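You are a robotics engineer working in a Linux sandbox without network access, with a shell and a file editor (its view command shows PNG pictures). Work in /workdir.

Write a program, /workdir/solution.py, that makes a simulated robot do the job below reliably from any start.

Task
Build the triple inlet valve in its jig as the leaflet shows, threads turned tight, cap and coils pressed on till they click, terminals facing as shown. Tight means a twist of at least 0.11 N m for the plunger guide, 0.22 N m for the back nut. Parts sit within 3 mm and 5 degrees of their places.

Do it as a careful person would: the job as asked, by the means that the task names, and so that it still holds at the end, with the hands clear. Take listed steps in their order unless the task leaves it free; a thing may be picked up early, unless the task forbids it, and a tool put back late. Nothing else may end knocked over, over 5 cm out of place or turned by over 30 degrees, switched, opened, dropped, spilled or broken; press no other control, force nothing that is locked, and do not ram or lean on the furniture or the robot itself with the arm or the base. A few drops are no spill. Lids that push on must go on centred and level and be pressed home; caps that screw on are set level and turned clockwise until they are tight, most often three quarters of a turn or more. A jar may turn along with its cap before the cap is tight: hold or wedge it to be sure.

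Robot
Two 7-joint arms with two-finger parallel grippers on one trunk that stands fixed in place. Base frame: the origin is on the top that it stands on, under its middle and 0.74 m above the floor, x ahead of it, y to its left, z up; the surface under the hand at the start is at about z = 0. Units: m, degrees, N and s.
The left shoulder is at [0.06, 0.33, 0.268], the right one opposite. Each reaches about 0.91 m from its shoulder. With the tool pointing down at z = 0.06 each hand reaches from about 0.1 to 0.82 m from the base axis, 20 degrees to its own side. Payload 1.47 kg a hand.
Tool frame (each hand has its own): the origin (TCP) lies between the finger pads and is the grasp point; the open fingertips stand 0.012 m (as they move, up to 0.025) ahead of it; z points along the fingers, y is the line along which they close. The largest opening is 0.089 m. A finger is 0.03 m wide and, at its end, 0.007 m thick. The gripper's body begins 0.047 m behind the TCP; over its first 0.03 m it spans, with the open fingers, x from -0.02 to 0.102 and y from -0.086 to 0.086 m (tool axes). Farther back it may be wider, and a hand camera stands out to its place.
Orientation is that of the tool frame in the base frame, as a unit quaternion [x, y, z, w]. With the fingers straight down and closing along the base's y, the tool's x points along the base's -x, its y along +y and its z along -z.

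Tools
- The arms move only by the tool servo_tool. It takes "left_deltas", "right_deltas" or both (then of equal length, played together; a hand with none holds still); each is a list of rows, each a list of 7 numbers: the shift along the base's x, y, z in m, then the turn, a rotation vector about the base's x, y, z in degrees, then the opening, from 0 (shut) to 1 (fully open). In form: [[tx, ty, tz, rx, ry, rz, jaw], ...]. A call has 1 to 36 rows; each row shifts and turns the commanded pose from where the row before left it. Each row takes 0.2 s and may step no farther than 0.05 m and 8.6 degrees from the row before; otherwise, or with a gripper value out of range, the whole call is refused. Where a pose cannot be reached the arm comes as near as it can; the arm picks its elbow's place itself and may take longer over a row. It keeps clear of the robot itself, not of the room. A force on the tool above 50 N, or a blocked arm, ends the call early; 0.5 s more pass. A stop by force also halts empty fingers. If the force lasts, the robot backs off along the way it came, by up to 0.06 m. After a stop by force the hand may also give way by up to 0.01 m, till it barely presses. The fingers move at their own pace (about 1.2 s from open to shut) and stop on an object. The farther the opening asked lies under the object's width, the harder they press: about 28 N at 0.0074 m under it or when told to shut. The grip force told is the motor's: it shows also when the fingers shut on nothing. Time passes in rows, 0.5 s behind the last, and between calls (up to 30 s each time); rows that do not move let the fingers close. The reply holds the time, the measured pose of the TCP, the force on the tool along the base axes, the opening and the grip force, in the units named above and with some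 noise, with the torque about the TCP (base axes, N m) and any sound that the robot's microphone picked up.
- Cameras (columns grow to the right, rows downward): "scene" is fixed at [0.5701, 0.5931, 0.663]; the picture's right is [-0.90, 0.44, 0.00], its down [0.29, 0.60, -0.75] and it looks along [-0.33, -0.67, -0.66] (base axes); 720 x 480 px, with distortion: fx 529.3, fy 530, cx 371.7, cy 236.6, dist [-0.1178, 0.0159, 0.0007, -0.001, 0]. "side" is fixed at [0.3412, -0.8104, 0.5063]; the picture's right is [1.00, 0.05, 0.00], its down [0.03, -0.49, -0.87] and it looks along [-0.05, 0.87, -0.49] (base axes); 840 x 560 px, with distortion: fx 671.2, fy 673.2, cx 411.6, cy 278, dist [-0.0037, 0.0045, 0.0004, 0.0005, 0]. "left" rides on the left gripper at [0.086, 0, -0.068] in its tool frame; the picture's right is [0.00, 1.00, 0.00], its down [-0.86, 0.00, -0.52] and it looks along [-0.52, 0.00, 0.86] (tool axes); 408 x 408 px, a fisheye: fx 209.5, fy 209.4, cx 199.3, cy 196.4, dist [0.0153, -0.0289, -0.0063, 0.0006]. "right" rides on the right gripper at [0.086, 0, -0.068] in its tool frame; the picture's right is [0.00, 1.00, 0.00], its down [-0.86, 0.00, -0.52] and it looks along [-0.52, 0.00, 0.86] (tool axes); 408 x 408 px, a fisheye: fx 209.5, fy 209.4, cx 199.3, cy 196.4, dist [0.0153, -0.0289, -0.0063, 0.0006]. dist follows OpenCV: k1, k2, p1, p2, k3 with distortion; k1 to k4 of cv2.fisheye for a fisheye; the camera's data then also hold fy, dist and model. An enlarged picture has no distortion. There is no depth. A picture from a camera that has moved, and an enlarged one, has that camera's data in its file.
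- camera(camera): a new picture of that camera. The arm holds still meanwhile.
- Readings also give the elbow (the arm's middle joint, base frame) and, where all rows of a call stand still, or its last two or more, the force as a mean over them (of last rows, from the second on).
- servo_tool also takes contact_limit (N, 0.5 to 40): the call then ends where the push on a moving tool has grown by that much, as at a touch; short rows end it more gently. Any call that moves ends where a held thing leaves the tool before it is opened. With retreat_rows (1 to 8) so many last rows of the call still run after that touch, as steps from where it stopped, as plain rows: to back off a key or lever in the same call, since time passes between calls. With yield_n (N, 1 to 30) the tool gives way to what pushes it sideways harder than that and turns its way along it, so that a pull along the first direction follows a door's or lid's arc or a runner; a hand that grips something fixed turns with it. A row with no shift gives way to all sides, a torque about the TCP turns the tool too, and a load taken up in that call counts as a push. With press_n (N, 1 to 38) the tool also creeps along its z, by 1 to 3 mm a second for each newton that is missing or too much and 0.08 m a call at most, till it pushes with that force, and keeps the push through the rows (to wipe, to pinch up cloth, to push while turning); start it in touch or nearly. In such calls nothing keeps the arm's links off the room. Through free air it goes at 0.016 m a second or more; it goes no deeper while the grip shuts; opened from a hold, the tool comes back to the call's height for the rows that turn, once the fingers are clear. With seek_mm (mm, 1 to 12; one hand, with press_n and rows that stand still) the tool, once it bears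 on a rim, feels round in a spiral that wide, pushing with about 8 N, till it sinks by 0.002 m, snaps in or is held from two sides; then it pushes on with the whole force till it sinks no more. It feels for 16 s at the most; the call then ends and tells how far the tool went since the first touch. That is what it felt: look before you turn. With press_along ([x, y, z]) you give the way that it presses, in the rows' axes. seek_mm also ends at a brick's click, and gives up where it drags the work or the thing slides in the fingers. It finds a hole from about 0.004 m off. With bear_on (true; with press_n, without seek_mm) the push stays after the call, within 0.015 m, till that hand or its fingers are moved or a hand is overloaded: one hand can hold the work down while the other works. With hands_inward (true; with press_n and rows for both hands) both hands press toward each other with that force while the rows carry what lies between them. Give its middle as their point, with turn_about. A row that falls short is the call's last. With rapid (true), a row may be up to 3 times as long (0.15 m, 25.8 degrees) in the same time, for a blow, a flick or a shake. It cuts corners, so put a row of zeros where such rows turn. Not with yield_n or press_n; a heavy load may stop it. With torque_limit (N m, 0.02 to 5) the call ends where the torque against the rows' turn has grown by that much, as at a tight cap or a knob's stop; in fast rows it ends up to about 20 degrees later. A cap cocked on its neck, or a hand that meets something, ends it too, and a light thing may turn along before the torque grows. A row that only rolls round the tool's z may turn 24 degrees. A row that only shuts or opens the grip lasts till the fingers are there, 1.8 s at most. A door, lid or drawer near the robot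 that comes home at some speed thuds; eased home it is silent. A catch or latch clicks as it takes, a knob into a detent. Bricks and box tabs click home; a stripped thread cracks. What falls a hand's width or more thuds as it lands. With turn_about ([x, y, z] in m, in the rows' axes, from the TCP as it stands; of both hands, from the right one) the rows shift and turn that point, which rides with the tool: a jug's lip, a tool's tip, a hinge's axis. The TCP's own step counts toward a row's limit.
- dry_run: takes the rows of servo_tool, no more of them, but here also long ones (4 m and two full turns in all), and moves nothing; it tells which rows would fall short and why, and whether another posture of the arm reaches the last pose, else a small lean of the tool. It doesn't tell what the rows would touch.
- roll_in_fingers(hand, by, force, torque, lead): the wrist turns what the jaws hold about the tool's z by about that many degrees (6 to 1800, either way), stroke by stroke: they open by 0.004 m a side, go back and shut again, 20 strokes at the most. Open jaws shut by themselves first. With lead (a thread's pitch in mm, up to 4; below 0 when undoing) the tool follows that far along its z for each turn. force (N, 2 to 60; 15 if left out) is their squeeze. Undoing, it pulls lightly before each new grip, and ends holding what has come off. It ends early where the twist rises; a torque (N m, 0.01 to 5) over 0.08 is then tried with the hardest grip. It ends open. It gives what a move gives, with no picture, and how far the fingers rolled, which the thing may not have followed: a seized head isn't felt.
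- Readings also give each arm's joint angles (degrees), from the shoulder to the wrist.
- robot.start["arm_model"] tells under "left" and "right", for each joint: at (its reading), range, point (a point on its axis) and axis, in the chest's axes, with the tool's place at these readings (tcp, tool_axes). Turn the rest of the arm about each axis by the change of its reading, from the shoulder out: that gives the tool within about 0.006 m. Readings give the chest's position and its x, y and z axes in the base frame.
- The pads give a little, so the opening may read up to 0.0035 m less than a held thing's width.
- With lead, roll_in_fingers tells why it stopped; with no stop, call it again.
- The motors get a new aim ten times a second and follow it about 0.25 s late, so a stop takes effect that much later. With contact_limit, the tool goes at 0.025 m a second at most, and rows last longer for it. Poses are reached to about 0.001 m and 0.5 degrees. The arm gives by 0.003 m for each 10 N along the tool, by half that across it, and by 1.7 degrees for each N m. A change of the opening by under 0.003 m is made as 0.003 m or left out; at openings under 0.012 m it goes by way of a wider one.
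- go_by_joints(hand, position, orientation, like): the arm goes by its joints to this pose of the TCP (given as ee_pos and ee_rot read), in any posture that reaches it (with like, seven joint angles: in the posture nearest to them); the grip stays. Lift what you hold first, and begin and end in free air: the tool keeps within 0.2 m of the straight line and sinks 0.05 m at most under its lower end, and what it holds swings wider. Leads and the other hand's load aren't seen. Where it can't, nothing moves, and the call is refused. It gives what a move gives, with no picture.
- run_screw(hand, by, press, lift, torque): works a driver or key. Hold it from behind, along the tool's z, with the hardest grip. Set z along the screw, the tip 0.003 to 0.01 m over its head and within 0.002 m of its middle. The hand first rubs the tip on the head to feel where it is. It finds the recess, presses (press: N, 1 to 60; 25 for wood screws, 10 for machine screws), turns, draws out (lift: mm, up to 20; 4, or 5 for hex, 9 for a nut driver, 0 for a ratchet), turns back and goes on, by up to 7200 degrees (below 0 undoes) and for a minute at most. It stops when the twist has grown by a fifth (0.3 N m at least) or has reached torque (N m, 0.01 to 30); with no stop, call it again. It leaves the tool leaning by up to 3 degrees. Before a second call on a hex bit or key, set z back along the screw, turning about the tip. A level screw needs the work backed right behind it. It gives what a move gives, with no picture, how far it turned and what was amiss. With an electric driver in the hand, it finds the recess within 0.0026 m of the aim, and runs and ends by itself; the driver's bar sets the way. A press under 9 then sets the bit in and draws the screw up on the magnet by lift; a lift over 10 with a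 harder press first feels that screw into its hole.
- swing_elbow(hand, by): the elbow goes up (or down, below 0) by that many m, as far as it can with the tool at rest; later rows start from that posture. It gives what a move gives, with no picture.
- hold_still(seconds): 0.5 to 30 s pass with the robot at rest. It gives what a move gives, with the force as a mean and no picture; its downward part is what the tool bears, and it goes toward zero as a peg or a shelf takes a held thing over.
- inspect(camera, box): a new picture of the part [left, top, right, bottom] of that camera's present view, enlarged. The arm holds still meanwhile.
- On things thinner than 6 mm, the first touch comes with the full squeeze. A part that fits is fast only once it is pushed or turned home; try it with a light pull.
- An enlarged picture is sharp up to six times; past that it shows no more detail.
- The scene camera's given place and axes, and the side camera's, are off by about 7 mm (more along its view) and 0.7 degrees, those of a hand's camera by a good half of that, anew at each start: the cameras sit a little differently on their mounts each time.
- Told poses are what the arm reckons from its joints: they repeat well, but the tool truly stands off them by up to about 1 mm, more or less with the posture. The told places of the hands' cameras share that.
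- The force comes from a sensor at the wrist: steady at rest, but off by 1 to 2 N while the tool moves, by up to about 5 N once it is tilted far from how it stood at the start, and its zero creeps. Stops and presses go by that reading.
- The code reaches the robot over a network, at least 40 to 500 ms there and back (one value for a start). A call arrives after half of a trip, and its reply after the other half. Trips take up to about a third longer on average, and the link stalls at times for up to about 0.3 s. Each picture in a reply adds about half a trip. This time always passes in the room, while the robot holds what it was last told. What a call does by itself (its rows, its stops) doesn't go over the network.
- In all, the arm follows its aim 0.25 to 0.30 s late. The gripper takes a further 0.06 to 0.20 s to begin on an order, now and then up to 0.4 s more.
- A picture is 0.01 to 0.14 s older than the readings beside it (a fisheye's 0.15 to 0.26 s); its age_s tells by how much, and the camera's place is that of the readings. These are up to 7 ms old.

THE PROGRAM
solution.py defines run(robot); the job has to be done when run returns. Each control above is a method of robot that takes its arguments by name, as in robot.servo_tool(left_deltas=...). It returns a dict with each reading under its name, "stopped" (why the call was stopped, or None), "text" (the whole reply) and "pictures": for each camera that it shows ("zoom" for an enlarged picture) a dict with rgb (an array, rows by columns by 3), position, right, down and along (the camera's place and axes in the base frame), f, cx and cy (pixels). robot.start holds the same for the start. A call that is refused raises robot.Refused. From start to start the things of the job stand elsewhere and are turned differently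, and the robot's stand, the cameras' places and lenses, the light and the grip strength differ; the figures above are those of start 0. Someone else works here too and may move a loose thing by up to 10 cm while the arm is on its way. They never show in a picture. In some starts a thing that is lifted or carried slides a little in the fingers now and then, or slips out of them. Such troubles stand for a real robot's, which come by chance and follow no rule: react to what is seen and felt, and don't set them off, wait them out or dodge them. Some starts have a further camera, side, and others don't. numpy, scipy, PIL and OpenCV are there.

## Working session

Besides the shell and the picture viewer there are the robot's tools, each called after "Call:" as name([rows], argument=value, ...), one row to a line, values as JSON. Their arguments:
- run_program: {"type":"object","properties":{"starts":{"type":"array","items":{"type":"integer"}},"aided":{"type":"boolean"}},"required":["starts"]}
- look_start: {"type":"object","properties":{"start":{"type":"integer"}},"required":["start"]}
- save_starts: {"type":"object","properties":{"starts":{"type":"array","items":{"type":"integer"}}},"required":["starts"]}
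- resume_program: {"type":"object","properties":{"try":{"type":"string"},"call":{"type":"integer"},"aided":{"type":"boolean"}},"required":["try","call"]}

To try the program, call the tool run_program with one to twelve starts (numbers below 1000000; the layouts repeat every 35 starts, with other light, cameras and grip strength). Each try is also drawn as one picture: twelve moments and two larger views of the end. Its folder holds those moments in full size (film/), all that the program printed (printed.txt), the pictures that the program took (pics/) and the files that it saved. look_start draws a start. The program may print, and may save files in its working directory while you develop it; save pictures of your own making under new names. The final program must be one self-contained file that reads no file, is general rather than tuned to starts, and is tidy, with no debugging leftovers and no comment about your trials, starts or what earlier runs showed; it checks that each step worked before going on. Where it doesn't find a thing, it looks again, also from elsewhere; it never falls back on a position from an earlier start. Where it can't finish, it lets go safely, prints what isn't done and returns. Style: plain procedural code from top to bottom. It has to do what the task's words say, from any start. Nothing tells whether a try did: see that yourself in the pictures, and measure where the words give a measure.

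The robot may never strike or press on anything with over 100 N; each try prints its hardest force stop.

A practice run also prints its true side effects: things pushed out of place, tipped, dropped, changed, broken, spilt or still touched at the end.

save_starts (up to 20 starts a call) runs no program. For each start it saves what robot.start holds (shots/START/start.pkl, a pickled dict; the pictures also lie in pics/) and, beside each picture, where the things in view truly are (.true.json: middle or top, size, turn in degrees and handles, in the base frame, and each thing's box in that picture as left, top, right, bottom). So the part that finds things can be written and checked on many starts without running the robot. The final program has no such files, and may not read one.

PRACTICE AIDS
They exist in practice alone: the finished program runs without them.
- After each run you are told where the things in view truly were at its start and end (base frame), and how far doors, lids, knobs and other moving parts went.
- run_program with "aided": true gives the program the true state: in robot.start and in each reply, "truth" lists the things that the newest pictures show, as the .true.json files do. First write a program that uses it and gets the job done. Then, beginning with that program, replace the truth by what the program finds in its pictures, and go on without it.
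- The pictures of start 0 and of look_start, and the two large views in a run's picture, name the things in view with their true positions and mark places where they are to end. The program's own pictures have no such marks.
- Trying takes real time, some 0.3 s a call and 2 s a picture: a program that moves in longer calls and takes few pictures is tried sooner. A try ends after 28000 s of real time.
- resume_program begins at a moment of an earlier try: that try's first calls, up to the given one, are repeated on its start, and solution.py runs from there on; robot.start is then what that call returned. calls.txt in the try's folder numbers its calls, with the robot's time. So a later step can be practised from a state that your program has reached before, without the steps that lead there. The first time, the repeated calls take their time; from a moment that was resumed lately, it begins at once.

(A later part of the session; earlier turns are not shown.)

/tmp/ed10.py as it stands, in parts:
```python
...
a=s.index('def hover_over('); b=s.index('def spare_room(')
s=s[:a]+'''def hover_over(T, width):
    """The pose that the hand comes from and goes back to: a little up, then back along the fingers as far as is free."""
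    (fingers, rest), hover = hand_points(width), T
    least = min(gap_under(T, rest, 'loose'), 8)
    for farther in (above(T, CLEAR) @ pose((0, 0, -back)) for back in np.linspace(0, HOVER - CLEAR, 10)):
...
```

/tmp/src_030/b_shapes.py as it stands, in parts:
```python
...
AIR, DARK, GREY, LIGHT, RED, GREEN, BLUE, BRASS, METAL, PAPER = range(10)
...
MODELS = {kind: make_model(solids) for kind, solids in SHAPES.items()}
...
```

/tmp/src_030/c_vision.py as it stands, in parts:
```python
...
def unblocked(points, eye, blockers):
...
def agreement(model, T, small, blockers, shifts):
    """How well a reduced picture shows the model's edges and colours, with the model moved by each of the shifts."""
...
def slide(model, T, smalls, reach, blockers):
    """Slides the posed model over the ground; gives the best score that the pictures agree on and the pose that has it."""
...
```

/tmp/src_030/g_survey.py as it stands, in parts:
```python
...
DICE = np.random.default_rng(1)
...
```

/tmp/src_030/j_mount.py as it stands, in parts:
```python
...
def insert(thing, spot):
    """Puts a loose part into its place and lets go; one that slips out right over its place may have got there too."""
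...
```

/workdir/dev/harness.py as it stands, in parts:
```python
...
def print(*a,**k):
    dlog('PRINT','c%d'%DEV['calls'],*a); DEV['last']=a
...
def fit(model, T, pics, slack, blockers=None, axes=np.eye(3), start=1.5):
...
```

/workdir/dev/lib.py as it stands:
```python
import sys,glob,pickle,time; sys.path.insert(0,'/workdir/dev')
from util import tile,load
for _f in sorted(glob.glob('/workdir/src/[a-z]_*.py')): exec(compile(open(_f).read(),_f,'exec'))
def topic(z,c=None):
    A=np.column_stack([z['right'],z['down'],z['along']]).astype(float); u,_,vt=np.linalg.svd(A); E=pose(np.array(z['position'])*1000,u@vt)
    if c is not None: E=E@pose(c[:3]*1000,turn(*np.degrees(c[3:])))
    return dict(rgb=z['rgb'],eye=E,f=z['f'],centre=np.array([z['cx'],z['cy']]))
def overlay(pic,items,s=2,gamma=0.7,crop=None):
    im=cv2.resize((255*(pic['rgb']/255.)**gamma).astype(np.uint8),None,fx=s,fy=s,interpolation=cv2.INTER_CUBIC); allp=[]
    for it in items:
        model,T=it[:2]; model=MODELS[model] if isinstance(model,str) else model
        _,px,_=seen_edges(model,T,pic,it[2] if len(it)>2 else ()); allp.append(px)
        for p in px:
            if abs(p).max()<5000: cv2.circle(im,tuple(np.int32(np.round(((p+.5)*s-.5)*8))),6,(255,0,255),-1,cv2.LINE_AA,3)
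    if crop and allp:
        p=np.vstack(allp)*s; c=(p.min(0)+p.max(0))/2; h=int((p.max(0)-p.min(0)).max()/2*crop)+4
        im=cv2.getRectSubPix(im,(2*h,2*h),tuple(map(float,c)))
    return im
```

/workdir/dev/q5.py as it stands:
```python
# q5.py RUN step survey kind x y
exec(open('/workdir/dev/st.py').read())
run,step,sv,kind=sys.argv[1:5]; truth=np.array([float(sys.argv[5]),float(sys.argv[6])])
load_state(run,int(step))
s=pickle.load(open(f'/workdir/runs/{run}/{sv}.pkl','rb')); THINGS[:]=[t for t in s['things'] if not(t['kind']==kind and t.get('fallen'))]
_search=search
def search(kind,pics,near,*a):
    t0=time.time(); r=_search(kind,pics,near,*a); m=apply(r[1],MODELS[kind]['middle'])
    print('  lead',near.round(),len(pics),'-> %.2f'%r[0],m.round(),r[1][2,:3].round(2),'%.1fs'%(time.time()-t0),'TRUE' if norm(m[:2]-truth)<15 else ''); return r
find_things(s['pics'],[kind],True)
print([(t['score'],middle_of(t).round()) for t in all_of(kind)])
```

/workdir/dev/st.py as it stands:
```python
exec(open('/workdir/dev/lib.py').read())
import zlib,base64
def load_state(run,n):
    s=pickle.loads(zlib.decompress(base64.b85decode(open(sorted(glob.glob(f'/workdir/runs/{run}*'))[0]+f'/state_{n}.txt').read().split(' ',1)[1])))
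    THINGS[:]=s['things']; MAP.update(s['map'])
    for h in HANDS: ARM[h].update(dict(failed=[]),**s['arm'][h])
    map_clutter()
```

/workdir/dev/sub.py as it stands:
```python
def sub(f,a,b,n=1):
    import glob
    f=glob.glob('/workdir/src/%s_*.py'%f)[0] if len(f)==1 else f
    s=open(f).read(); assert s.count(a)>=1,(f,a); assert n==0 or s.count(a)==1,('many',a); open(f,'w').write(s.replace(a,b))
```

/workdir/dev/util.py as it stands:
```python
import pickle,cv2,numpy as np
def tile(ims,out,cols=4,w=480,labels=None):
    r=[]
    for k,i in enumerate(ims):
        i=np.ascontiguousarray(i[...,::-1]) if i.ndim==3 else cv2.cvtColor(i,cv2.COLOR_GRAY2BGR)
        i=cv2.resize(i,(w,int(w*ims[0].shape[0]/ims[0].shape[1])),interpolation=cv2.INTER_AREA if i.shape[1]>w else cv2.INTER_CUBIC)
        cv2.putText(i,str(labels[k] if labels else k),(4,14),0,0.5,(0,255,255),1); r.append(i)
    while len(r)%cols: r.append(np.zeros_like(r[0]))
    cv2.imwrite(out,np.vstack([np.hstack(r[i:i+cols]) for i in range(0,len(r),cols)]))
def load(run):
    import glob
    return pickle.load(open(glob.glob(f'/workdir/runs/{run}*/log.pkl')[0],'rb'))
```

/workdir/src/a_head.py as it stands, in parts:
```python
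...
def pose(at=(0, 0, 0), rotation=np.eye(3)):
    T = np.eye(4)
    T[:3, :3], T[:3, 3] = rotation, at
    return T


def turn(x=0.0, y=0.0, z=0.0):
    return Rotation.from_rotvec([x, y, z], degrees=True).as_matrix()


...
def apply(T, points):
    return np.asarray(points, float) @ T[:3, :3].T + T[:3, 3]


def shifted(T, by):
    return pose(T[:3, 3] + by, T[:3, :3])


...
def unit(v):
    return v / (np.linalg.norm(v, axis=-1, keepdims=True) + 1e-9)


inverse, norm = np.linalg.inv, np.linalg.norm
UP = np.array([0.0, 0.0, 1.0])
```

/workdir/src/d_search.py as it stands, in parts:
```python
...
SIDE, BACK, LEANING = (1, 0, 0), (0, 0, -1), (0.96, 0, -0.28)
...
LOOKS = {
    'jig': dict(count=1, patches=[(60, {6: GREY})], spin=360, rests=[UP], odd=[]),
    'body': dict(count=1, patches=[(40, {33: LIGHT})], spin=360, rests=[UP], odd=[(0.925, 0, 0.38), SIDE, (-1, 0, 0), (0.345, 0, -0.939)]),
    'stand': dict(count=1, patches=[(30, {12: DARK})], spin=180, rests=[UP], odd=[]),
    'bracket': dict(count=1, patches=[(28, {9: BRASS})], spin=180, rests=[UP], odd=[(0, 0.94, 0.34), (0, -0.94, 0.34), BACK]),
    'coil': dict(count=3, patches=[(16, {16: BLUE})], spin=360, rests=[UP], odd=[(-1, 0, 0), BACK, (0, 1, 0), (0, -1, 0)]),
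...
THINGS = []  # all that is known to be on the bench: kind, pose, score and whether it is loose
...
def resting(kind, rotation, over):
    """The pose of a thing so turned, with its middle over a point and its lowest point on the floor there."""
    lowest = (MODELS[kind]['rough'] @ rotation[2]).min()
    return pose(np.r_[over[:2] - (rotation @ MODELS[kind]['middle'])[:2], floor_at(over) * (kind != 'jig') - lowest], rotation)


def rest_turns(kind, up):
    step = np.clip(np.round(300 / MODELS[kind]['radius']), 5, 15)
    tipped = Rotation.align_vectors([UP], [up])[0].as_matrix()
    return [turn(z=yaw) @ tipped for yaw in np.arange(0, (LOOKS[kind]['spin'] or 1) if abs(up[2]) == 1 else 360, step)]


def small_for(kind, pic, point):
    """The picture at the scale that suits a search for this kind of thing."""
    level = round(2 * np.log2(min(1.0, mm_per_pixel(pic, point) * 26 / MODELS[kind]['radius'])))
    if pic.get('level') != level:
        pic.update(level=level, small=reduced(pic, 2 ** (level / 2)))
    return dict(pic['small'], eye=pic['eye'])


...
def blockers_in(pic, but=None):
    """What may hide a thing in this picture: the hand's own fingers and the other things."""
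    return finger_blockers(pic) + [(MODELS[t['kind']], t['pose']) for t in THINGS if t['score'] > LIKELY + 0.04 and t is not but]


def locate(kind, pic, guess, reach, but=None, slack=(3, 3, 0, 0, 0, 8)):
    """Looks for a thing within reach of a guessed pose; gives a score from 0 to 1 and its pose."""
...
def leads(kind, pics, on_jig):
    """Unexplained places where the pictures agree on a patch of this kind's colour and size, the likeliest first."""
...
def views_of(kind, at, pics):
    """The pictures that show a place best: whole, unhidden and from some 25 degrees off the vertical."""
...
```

```bash
cd /workdir; cat > /tmp/ed16.py <<'E'
import sys; sys.path.insert(0,'/workdir/dev')
from sub import sub
sub('d','''def search(kind, pics, near, reach, odd=False, but=None):''','''def tumble(model, T, smalls, hidden):
    """Lets a rough pose tip and rise at random till the pictures agree best, for a thing that leans on another."""
    steps, best = model['radius'] / 20 * np.array(list(itertools.product(range(-3, 4), repeat=3))), 0.0
    for spread in np.r_[0, np.geomspace(14, 2, 70)]:
        middle, spin = apply(T, model['middle']), turn(*DICE.normal(0, spread, 3))
        trial = pose(middle - spin @ middle, spin) @ T
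        scores = np.mean([agreement(model, trial, small, blockers, steps) for small, blockers in zip(smalls, hidden)], 0)
        scores *= abs(apply(trial, model['rough'])[:, 2].min() + steps[:, 2] - 12) < 15
        if scores.max() > best:
            best, T = scores.max(), shifted(trial, steps[scores.argmax()])
    return best, T


def search(kind, pics, near, reach, odd=False, but=None):''')
sub('g',"DICE = np.random.default_rng(1)\n\n\n","")
sub('a',"UP = np.array([0.0, 0.0, 1.0])\n","UP = np.array([0.0, 0.0, 1.0])\nDICE = np.random.default_rng(1)\n")
E
python3 /tmp/ed16.py; head -5 src/g_survey.py; cat > dev/q6.py <<'E'
# q6.py RUN step survey kind x y
exec(open('/workdir/dev/st.py').read())
run,step,sv,kind=sys.argv[1:5]; truth=np.array([float(sys.argv[5]),float(sys.argv[6])])
load_state(run,int(step))
s=pickle.load(open(f'/workdir/runs/{run}/{sv}.pkl','rb')); THINGS[:]=[t for t in s['things'] if not(t['kind']==kind and t.get('fallen'))]
model=MODELS[kind]; usable=[p for p in s['pics'] if ('large' if model['radius']>50 else 'small') in p['suits']]
L=leads(kind,usable,True); at=min(L,key=lambda a:norm(a[:2]-truth)); pics=views_of(kind,at,usable); print(at,len(pics),[p['eye'][:3,3].round() for p in pics])
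smalls, hidden = [small_for(kind, pic, at) for pic in pics], [blockers_in(pic) for pic in pics]
res=[]
for up in LOOKS[kind]['rests']+LOOKS[kind]['odd']:
    tries=sorted((slide(model,resting(kind,R,at),smalls[:1],min(30,.8*model['radius']),[()]) for R in rest_turns(kind,up)),key=lambda s:-s[0])
    t0=time.time(); sc,T=tumble(model,tries[0][1],smalls,hidden); t1=time.time()
    T2,share,_=fit(model,T,pics,(3,3,3,4,4,4),hidden,start=max(1,model['radius']/20))
    print(up,'%.2f -> %.2f share %.2f'%(tries[0][0],sc,share),apply(T2,model['middle']).round(),T2[2,:3].round(2),'%.1fs'%(t1-t0)); res.append((sc,T2))
T=max(res,key=lambda r:r[0])[1]
cv2.imwrite('/workdir/dev/a.png',np.hstack([cv2.resize(overlay(p,[(kind,T)],crop=1.4),(450,450)) for p in pics])[...,::-1])
E
python3 dev/q6.py 032_start2 0 survey2 body 274 -87
```

```text
# ---------------------------------------------------------------- the first look round

def covered(hand, T, cells):
    """Which of these points of the ground the tiles show from a tool pose."""
[258. -96.  33.] 2 [array([ 488., -111.,  408.]), array([ 501., -183.,  407.])]
[0. 0. 1.] 0.44 -> 0.46 share 0.24 [276. -88.  35.] [-0.04  0.04  1.  ] 1.6s
(0.925, 0, 0.38) 0.48 -> 0.54 share 0.32 [286. -90.  54.] [0.85 0.29 0.43] 1.6s
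(1, 0, 0) 0.46 -> 0.48 share 0.29 [285. -91.  65.] [ 0.91 -0.23 -0.36] 1.5s
(-1, 0, 0) 0.45 -> 0.50 share 0.31 [316. -82.  41.] [-0.95 -0.01 -0.32] 1.8s
(0.345, 0, -0.939) 0.44 -> 0.45 share 0.25 [274. -89.  25.] [ 0.25  0.06 -0.97] 1.7s
```

View /workdir/dev/a.png

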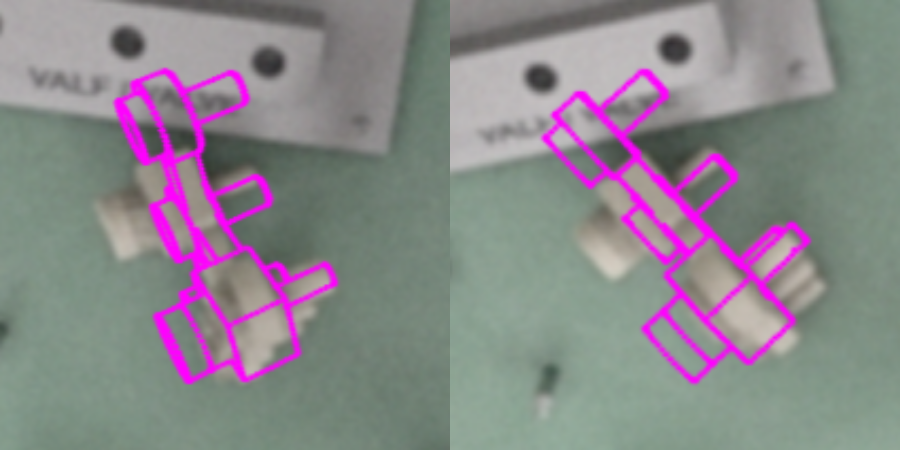

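```bash
cd /workdir; cat > dev/hull.py <<'E'
exec(open('/workdir/dev/lib.py').read())
rng=np.random.default_rng(0)
for kind in ('body','bracket','coil','filter','guide','diaphragm','plunger','cap','limiter','nut'):
    m=MODELS[kind]; idx=np.argwhere(m['grid']>0); com=(idx.mean(0)+.5)*m['cell']+m['corner']; P=m['points']-com
    from scipy.spatial import ConvexHull
    P=P[ConvexHull(P).vertices]
    U=unit(rng.normal(size=(1500,3)))
    h=lambda U:-(U@P.T).min(-1)
    for s in np.geomspace(0.12,0.003,150):
        V=unit(U+s*rng.normal(size=U.shape)); b=h(V)<h(U); U[b]=V[b]
    if not LOOKS[kind]['spin']: U=np.c_[np.hypot(U[:,0],U[:,1]),0*U[:,1],U[:,2]]
    out=[]
    while len(U):
        c=(U@U.T>0.995); k=c.sum(1).argmax(); near=U@U[k]>0.98; u=unit(U[c[k]].mean(0))
        out.append('%s %d%%'%(u.round(2).tolist(),near.sum()/15)); U=U[~near]
        if len(out)>9: break
    print(kind,com.round(1),'; '.join(o for o in out if not o.endswith(' 0%')))
E
python3 dev/hull.py
```

```text
body [20.   0.  29.5] [0.34, -0.0, -0.94] 25%; [0.0, 0.0, 1.0] 17%; [0.93, -0.0, 0.36] 8%; [-0.56, -0.6, 0.57] 7%; [-0.56, 0.6, 0.58] 7%; [-0.52, 0.75, -0.41] 4%; [-0.61, -0.79, 0.01] 3%; [-0.61, 0.79, 0.0] 3%; [1.0, -0.0, -0.02] 3%; [-0.52, -0.75, -0.41] 3%
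bracket [-0.   0.   6.8] [-0.0, -0.0, -1.0] 33%; [-0.0, 0.0, 1.0] 27%; [-1.0, -0.0, -0.04] 6%; [1.0, 0.0, -0.02] 4%; [-0.85, -0.0, -0.52] 2%; [0.27, 0.0, -0.96] 2%; [0.4, 0.0, 0.92] 2%; [-0.32, 0.0, 0.95] 1%; [0.91, -0.0, -0.41] 2%; [-0.56, 0.0, -0.83] 2%
coil [-1.1 -0.1 13.5] [-0.0, -0.0, -1.0] 22%; [0.01, -0.0, 1.0] 21%; [0.01, 1.0, -0.0] 19%; [0.0, -1.0, 0.0] 18%; [-1.0, 0.0, 0.0] 11%; [0.5, 0.0, 0.87] 3%
filter [0.  0.  8.2] [-0.0, 0.0, 1.0] 10%; [-0.44, 0.9, 0.0] 6%; [-0.01, -1.0, -0.0] 6%; [-0.35, -0.94, -0.0] 5%; [-1.0, -0.03, 0.0] 6%; [0.36, -0.93, 0.0] 5%; [0.66, -0.75, 0.0] 5%; [0.83, 0.56, -0.0] 5%; [1.0, 0.06, -0.0] 5%; [-0.96, 0.27, 0.0] 3%
guide [ 0.   0.  15.9] [0.96, 0.0, -0.29] 85%; [0.0, 0.0, 1.0] 13%
diaphragm [0.  0.  4.7] [0.96, 0.0, -0.28] 59%; [0.0, 0.0, 1.0] 30%; [0.0, 0.0, -1.0] 9%
plunger [ 0.   0.  12.8] [1.0, 0.0, -0.0] 98%
cap [-0.  -0.  10.7] [1.0, 0.0, -0.0] 46%; [0.0, 0.0, -1.0] 29%; [0.0, 0.0, 1.0] 23%
limiter [0.  0.  5.6] [1.0, 0.0, 0.0] 44%; [0.0, 0.0, -1.0] 28%; [0.0, 0.0, 1.0] 27%
nut [0.  0.  4.7] [0.0, 0.0, 1.0] 37%; [0.0, 0.0, -1.0] 37%; [1.0, 0.0, 0.0] 24%
```

```bash
cd /workdir; cat > /tmp/ed17.py <<'E'
import sys; sys.path.insert(0,'/workdir/dev')
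from sub import sub
sub('d',"""spin=360, rests=[UP], odd=[(0.925, 0, 0.38), SIDE, (-1, 0, 0), (0.345, 0, -0.939)]),""",
"""spin=360, rests=[UP],
                 odd=[(0.93, 0, 0.37), SIDE, (-1, 0, 0), (0.32, 0, -0.947)]
                 + [(x, side * y, z) for x, y, z in ((-0.56, 0.6, 0.57), (-0.61, 0.79, 0), (-0.52, 0.75, -0.41)) for side in (1, -1)]),""")
sub('d',"odd=[(0, 0.94, 0.34), (0, -0.94, 0.34), BACK]),","odd=[(0, 0.94, 0.34), (0, -0.94, 0.34), BACK, SIDE]),")
sub('d',"'nut': dict(count=1, patches=[(20, {7: DARK})], spin=0, rests=[UP], odd=[SIDE]),","'nut': dict(count=1, patches=[(20, {7: DARK})], spin=0, rests=[UP], odd=[SIDE, BACK]),")
sub('d','''    return max(found, key=lambda s: s[0])


def from_above''','''    found.sort(key=lambda s: -s[0])
    for T in [T for score, T in found[:3] if odd and max(0.42, found[0][0] - 0.06) < score]:
        T = tumble(model, T, smalls, hidden)
        found.append((judged(T)[0] - 0.03, T))
    return max(found, key=lambda s: s[0])


def from_above''')
sub('d','''                finds = [locate(kind, pic, T, play, but, (play, play, 0, 0, 0, 8)) for pic in pics]
                T = pose(np.mean([T[:3, 3] for _, T in finds], 0), max(finds, key=lambda s: s[0])[1][:3, :3])
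                seen = np.mean([unblocked(apply(T, model['rough'][::8]), pic['eye'][:3, 3], h).mean() for pic, h in zip(pics, hidden)])
                found.append((np.mean([score for score, _ in finds]) * min(1, 0.55 + 0.75 * seen) - doubt, T))
''','''                score, T = judged(T)
                found.append((score - doubt, T))
''')
sub('d','''    for ups, doubt in ((LOOKS''','''
    def judged(T):
        finds = [locate(kind, pic, T, play, but, (play, play, 0, 0, 0, 8)) for pic in pics]
        T = pose(np.mean([T[:3, 3] for _, T in finds], 0), max(finds, key=lambda s: s[0])[1][:3, :3])
        seen = np.mean([unblocked(apply(T, model['rough'][::8]), pic['eye'][:3, 3], h).mean() for pic, h in zip(pics, hidden)])
        return np.mean([score for score, _ in finds]) * min(1, 0.55 + 0.75 * seen), T

    for ups, doubt in ((LOOKS''')
sub('d',"    return best, T\n","    return T\n")
E
python3 /tmp/ed17.py; python3 dev/q5.py 032_start2 0 survey2 body 274 -87 | head -20;  python3 dev/q5.py 032_start7 1 survey3 bracket 343 -244; python3 dev/q5.py 032_start22 0 survey2 body 306 -33;  python3 dev/q5.py 032_start20 6 survey5 diaphragm 383 125; grep -h "^   locate" runs/03[02]_*/log.txt | wc -l
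```

```text
  lead [ 398. -106.   33.] 2 -> 0.54 [377. -93.  44.] [-0.52 -0.75 -0.41] 12.2s 
  lead [377. -93.  44.] 2 -> 0.59 [383. -67.  44.] [-0.57 -0.76 -0.31] 10.8s 
  lead [400.  -8.  33.] 2 -> 0.56 [383. -28.  44.] [-0.52  0.75 -0.41] 13.1s 
  lead [383. -28.  44.] 2 -> 0.56 [370. -28.  47.] [-0.53  0.8  -0.26] 11.3s 
  lead [ 562. -252.   33.] 2 -> 0.43 [ 515. -213.   38.] [-0.61  0.79  0.  ] 7.5s 
  lead [558.  52.  33.] 1 -> 0.47 [522.   7.  57.] [-1.   -0.1   0.01] 7.3s 
  lead [258. -96.  33.] 2 -> 0.65 [276. -86.  41.] [-0.55 -0.74  0.38] 12.3s TRUE
  lead [276. -86.  41.] 2 -> 0.65 [275. -85.  40.] [-0.58 -0.72  0.38] 12.9s TRUE
  lead [ 564. -108.   33.] 2 -> 0.45 [519. -95.  42.] [-0.63  0.78  0.02] 8.6s 
[(np.float64(0.6517874548712683), array([276., -86.,  41.]))]
  lead [ 356. -240.    9.] 2 -> 0.59 [ 343. -246.   16.] [-0.51  0.05  0.86] 7.0s TRUE
  lead [ 343. -246.   16.] 1 -> 0.71 [ 347. -246.   24.] [-0.5  -0.05  0.87] 3.9s TRUE
[(np.float64(0.7078464999505641), array([ 347., -246.,   24.]))]
  lead [402. -62.  33.] 2 -> 0.49 [404. -96.  62.] [-0.69  0.7  -0.15] 13.3s 
  lead [404. -96.  62.] 2 -> 0.49 [381. -98.  48.] [1. 0. 0.] 13.6s 
  lead [402.  38.  33.] 2 -> 0.56 [383.  30.  47.] [-0.36  0.87 -0.35] 11.3s 
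  lead [383.  30.  47.] 2 -> 0.58 [374.  12.  66.] [ 0.87 -0.42  0.28] 13.1s 
  lead [ 578. -176.   33.] 2 -> 0.43 [ 539. -145.   52.] [-0.6   0.8   0.04] 9.7s 
  lead [586. -14.  33.] 2 -> 0.49 [538.  17.  49.] [-0.63  0.77  0.08] 9.4s 
  lead [538.  17.  49.] 2 -> 0.49 [540.  40.  42.] [-0.56  0.83  0.06] 12.0s 
  lead [288. -36.  33.] 2 -> 0.60 [305. -31.  31.] [0. 0. 1.] 10.5s TRUE
  lead [305. -31.  31.] 2 -> 0.60 [306. -32.  31.] [0. 0. 1.] 8.1s TRUE
[(np.float64(0.6011005310348347), array([305., -31.,  31.]))]
  lead [542.  84.   6.] 3 -> 0.43 [544.  86.   8.] [ 0.96  0.   -0.28] 4.8s 
  lead [380. 126.   6.] 3 -> 0.56 [385. 127.  15.] [1. 0. 0.] 11.0s TRUE
  lead [385. 127.  15.] 2 -> 0.60 [387. 128.  15.] [1. 0. 0.] 7.7s TRUE
  lead [380.  96.   6.] 3 -> 0.53 [371.  76.   6.] [ 0.84  0.53 -0.09] 3.8s 
  lead [371.  76.   6.] 3 -> 0.56 [370.  72.  14.] [ 0.96  0.   -0.28] 3.2s 
  lead [526.  -2.   6.] 2 -> 0.47 [529.  -7.   5.] [ 0.93 -0.28 -0.24] 1.9s 
  lead [446. 164.   6.] 2 -> 0.59 [438. 157.   9.] [1. 0. 0.] 3.2s 
  lead [438. 157.   9.] 2 -> 0.62 [439. 152.  13.] [ 0.99  0.12 -0.07] 3.0s 
  lead [598. 126.   6.] 3 -> 0.39 [593. 131.   8.] [ 0.96  0.   -0.28] 0.9s 
  lead [510. 440.   6.] 1 -> 0.35 [510. 431.   9.] [1. 0. 0.] 0.4s 
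  lead [ 508. -104.    6.] 2 -> 0.46 [513. -97.   6.] [ 0.97  0.01 -0.24] 1.7s 
  lead [442. 120.   6.] 3 -> 0.60 [438. 103.   6.] [ 1.   -0.01 -0.09] 10.1s 
  lead [438. 103.   6.] 3 -> 0.64 [438.  94.   9.] [ 0.93  0.36 -0.08] 4.2s 
  lead [650. -96.   6.] 1 -> 0.41 [ 643. -100.    8.] [ 0.96  0.   -0.28] 0.4s 
  lead [566. 226.   6.] 2 -> 0.39 [564. 221.   9.] [1. 0. 0.] 0.5s 
  lead [328.  86.   6.] 3 -> 0.52 [318.  82.  12.] [ 0.97  0.1  -0.2 ] 8.8s 
  lead [318.  82.  12.] 3 -> 0.54 [318.  76.   8.] [ 0.71  0.67 -0.21] 8.7s 
  lead [568. -58.   6.] 2 -> 0.32 [576. -65.   9.] [1. 0. 0.] 0.6s 
  lead [612. 264.   6.] 2 -> 0.44 [596. 239.  23.] [ 0.48 -0.86 -0.15] 2.9s 
  lead [520. 414.   6.] 1 -> 0.40 [518. 423.   8.] [ 0.96  0.   -0.28] 0.4s 
  lead [ 640. -124.    6.] 1 -> 0.41 [ 641. -128.    9.] [1. 0. 0.] 0.4s 
  lead [600. -10.   6.] 2 -> 0.36 [602. -19.   6.] [0. 0. 1.] 0.6s 
  lead [436.   6.   6.] 2 -> 0.66 [437.  17.  12.] [ 0.93  0.37 -0.08] 2.0s 
  lead [437.  17.  12.] 2 -> 0.66 [437.  18.  12.] [ 0.94  0.34 -0.09] 1.8s 
  lead [304. 268.   6.] 2 -> 0.57 [304. 279.   8.] [ 0.96  0.   -0.28] 1.9s 
  lead [304. 279.   8.] 2 -> 0.57 [304. 277.   8.] [ 0.96  0.   -0.28] 1.8s 
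  lead [594. 284.   6.] 2 -> 0.39 [588. 282.   8.] [ 0.96  0.   -0.28] 0.6s 
  lead [306. 366.   6.] 1 -> 0.59 [304. 354.   8.] [ 0.96  0.   -0.28] 1.2s 
  lead [304. 354.   8.] 1 -> 0.59 [304. 350.   8.] [ 0.96  0.   -0.28] 1.1s 
  lead [550. 412.   6.] 1 -> 0.39 [559. 414.   6.] [ 0.  0. -1.] 0.5s 
  lead [438.  70.   6.] 2 -> 0.65 [437.  83.  16.] [ 1.    0.07 -0.07] 2.6s 
  lead [437.  83.  16.] 3 -> 0.66 [437.  90.  14.] [ 0.89  0.44 -0.08] 3.8s 
[(np.float64(0.7668610357279674), array([222., 431.,   6.])), (np.float64(0.7578879200774132), array([104., 158.,   6.])), (np.float64(0.6600687683876398), array([437.,  90.,  14.]))]
1218
```

```bash
cd /workdir; python3 - <<'E'
import glob,re,collections
import numpy as np
S=collections.defaultdict(list); K=collections.defaultdict(list)
for d in sorted(glob.glob('/workdir/runs/03[02]_*')+glob.glob('/workdir/runs/028_*')):
    L=open(d+'/log.txt').read().split('\n'); state=None
    for i,l in enumerate(L):
        if l.startswith('PLAN') and 'none' not in l: state=(l.split()[1],re.search(r'\] up (\S+)',l)[1]); got=0; loc=0
        if state and l.startswith('   locate') and not loc: loc=1; K[state[0],'up' if float(state[1])>.9 else 'ly'].append(float(l.split()[2]))
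        if state and l.startswith('   fit') and re.search(r' g[12]\d ',L[i-1]) and not got: got=1; S[state[0],'up' if float(state[1])>.9 else 'ly'].append(float(l.split()[4]))
for k in sorted(K): print(k,len(K[k]),'look',np.sort(K[k])[:7],'held',np.sort(S[k])[:5], np.median(S[k]))
E
```

```text
('body', 'ly') 2 look [0.58 0.65] held [0.37 0.64] 0.505
('body', 'up') 30 look [0.48 0.52 0.53 0.53 0.53 0.54 0.56] held [0.2  0.21 0.23 0.23 0.24] 0.57
('bracket', 'ly') 2 look [0.28 0.82] held [0.79] 0.79
('bracket', 'up') 23 look [0.57 0.57 0.74 0.79 0.79 0.79 0.8 ] held [0.18 0.58 0.68 0.69 0.69] 0.75
('cap', 'ly') 2 look [0.81 0.82] held [0.68 0.81] 0.7450000000000001
('cap', 'up') 27 look [0.18 0.78 0.79 0.79 0.79 0.79 0.79] held [0.56 0.58 0.61 0.61 0.62] 0.815
('coil', 'up') 29 look [0.68 0.68 0.72 0.72 0.72 0.72 0.72] held [0.49 0.49 0.5  0.52 0.54] 0.58
('diaphragm', 'up') 45 look [0.32 0.76 0.77 0.78 0.78 0.78 0.78] held [] nan
('filter', 'up') 22 look [0.71 0.73 0.76 0.76 0.76 0.77 0.77] held [0.65 0.66 0.68 0.69 0.7 ] 0.76
('guide', 'ly') 44 look [0.55 0.56 0.56 0.6  0.61 0.63 0.65] held [0.53 0.55 0.55 0.56 0.58] 0.63
('guide', 'up') 26 look [0.63 0.63 0.64 0.65 0.65 0.65 0.65] held [0.47 0.47 0.47 0.47 0.49] 0.57
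('limiter', 'up') 14 look [0.79 0.81 0.81 0.82 0.82 0.82 0.82] held [0.67 0.7  0.71 0.73 0.73] 0.745
('nut', 'ly') 1 look [0.76] held [0.55] 0.55
('nut', 'up') 19 look [0.72 0.77 0.78 0.78 0.8  0.8  0.8 ] held [0.64 0.65 0.66 0.68 0.7 ] 0.735
('plunger', 'ly') 83 look [0.63 0.65 0.65 0.65 0.66 0.66 0.66] held [0.61 0.62 0.63 0.65 0.65] 0.73
('plunger', 'up') 47 look [0.36 0.49 0.65 0.68 0.69 0.7  0.71] held [0.51 0.54 0.59 0.6  0.61] 0.74
numpy/_core/fromnumeric.py:3860: RuntimeWarning: Mean of empty slice.
  return _methods._mean(a, axis=axis, dtype=dtype,
numpy/_core/_methods.py:144: RuntimeWarning: invalid value encountered in scalar divide
  ret = ret.dtype.type(ret / rcount)
```

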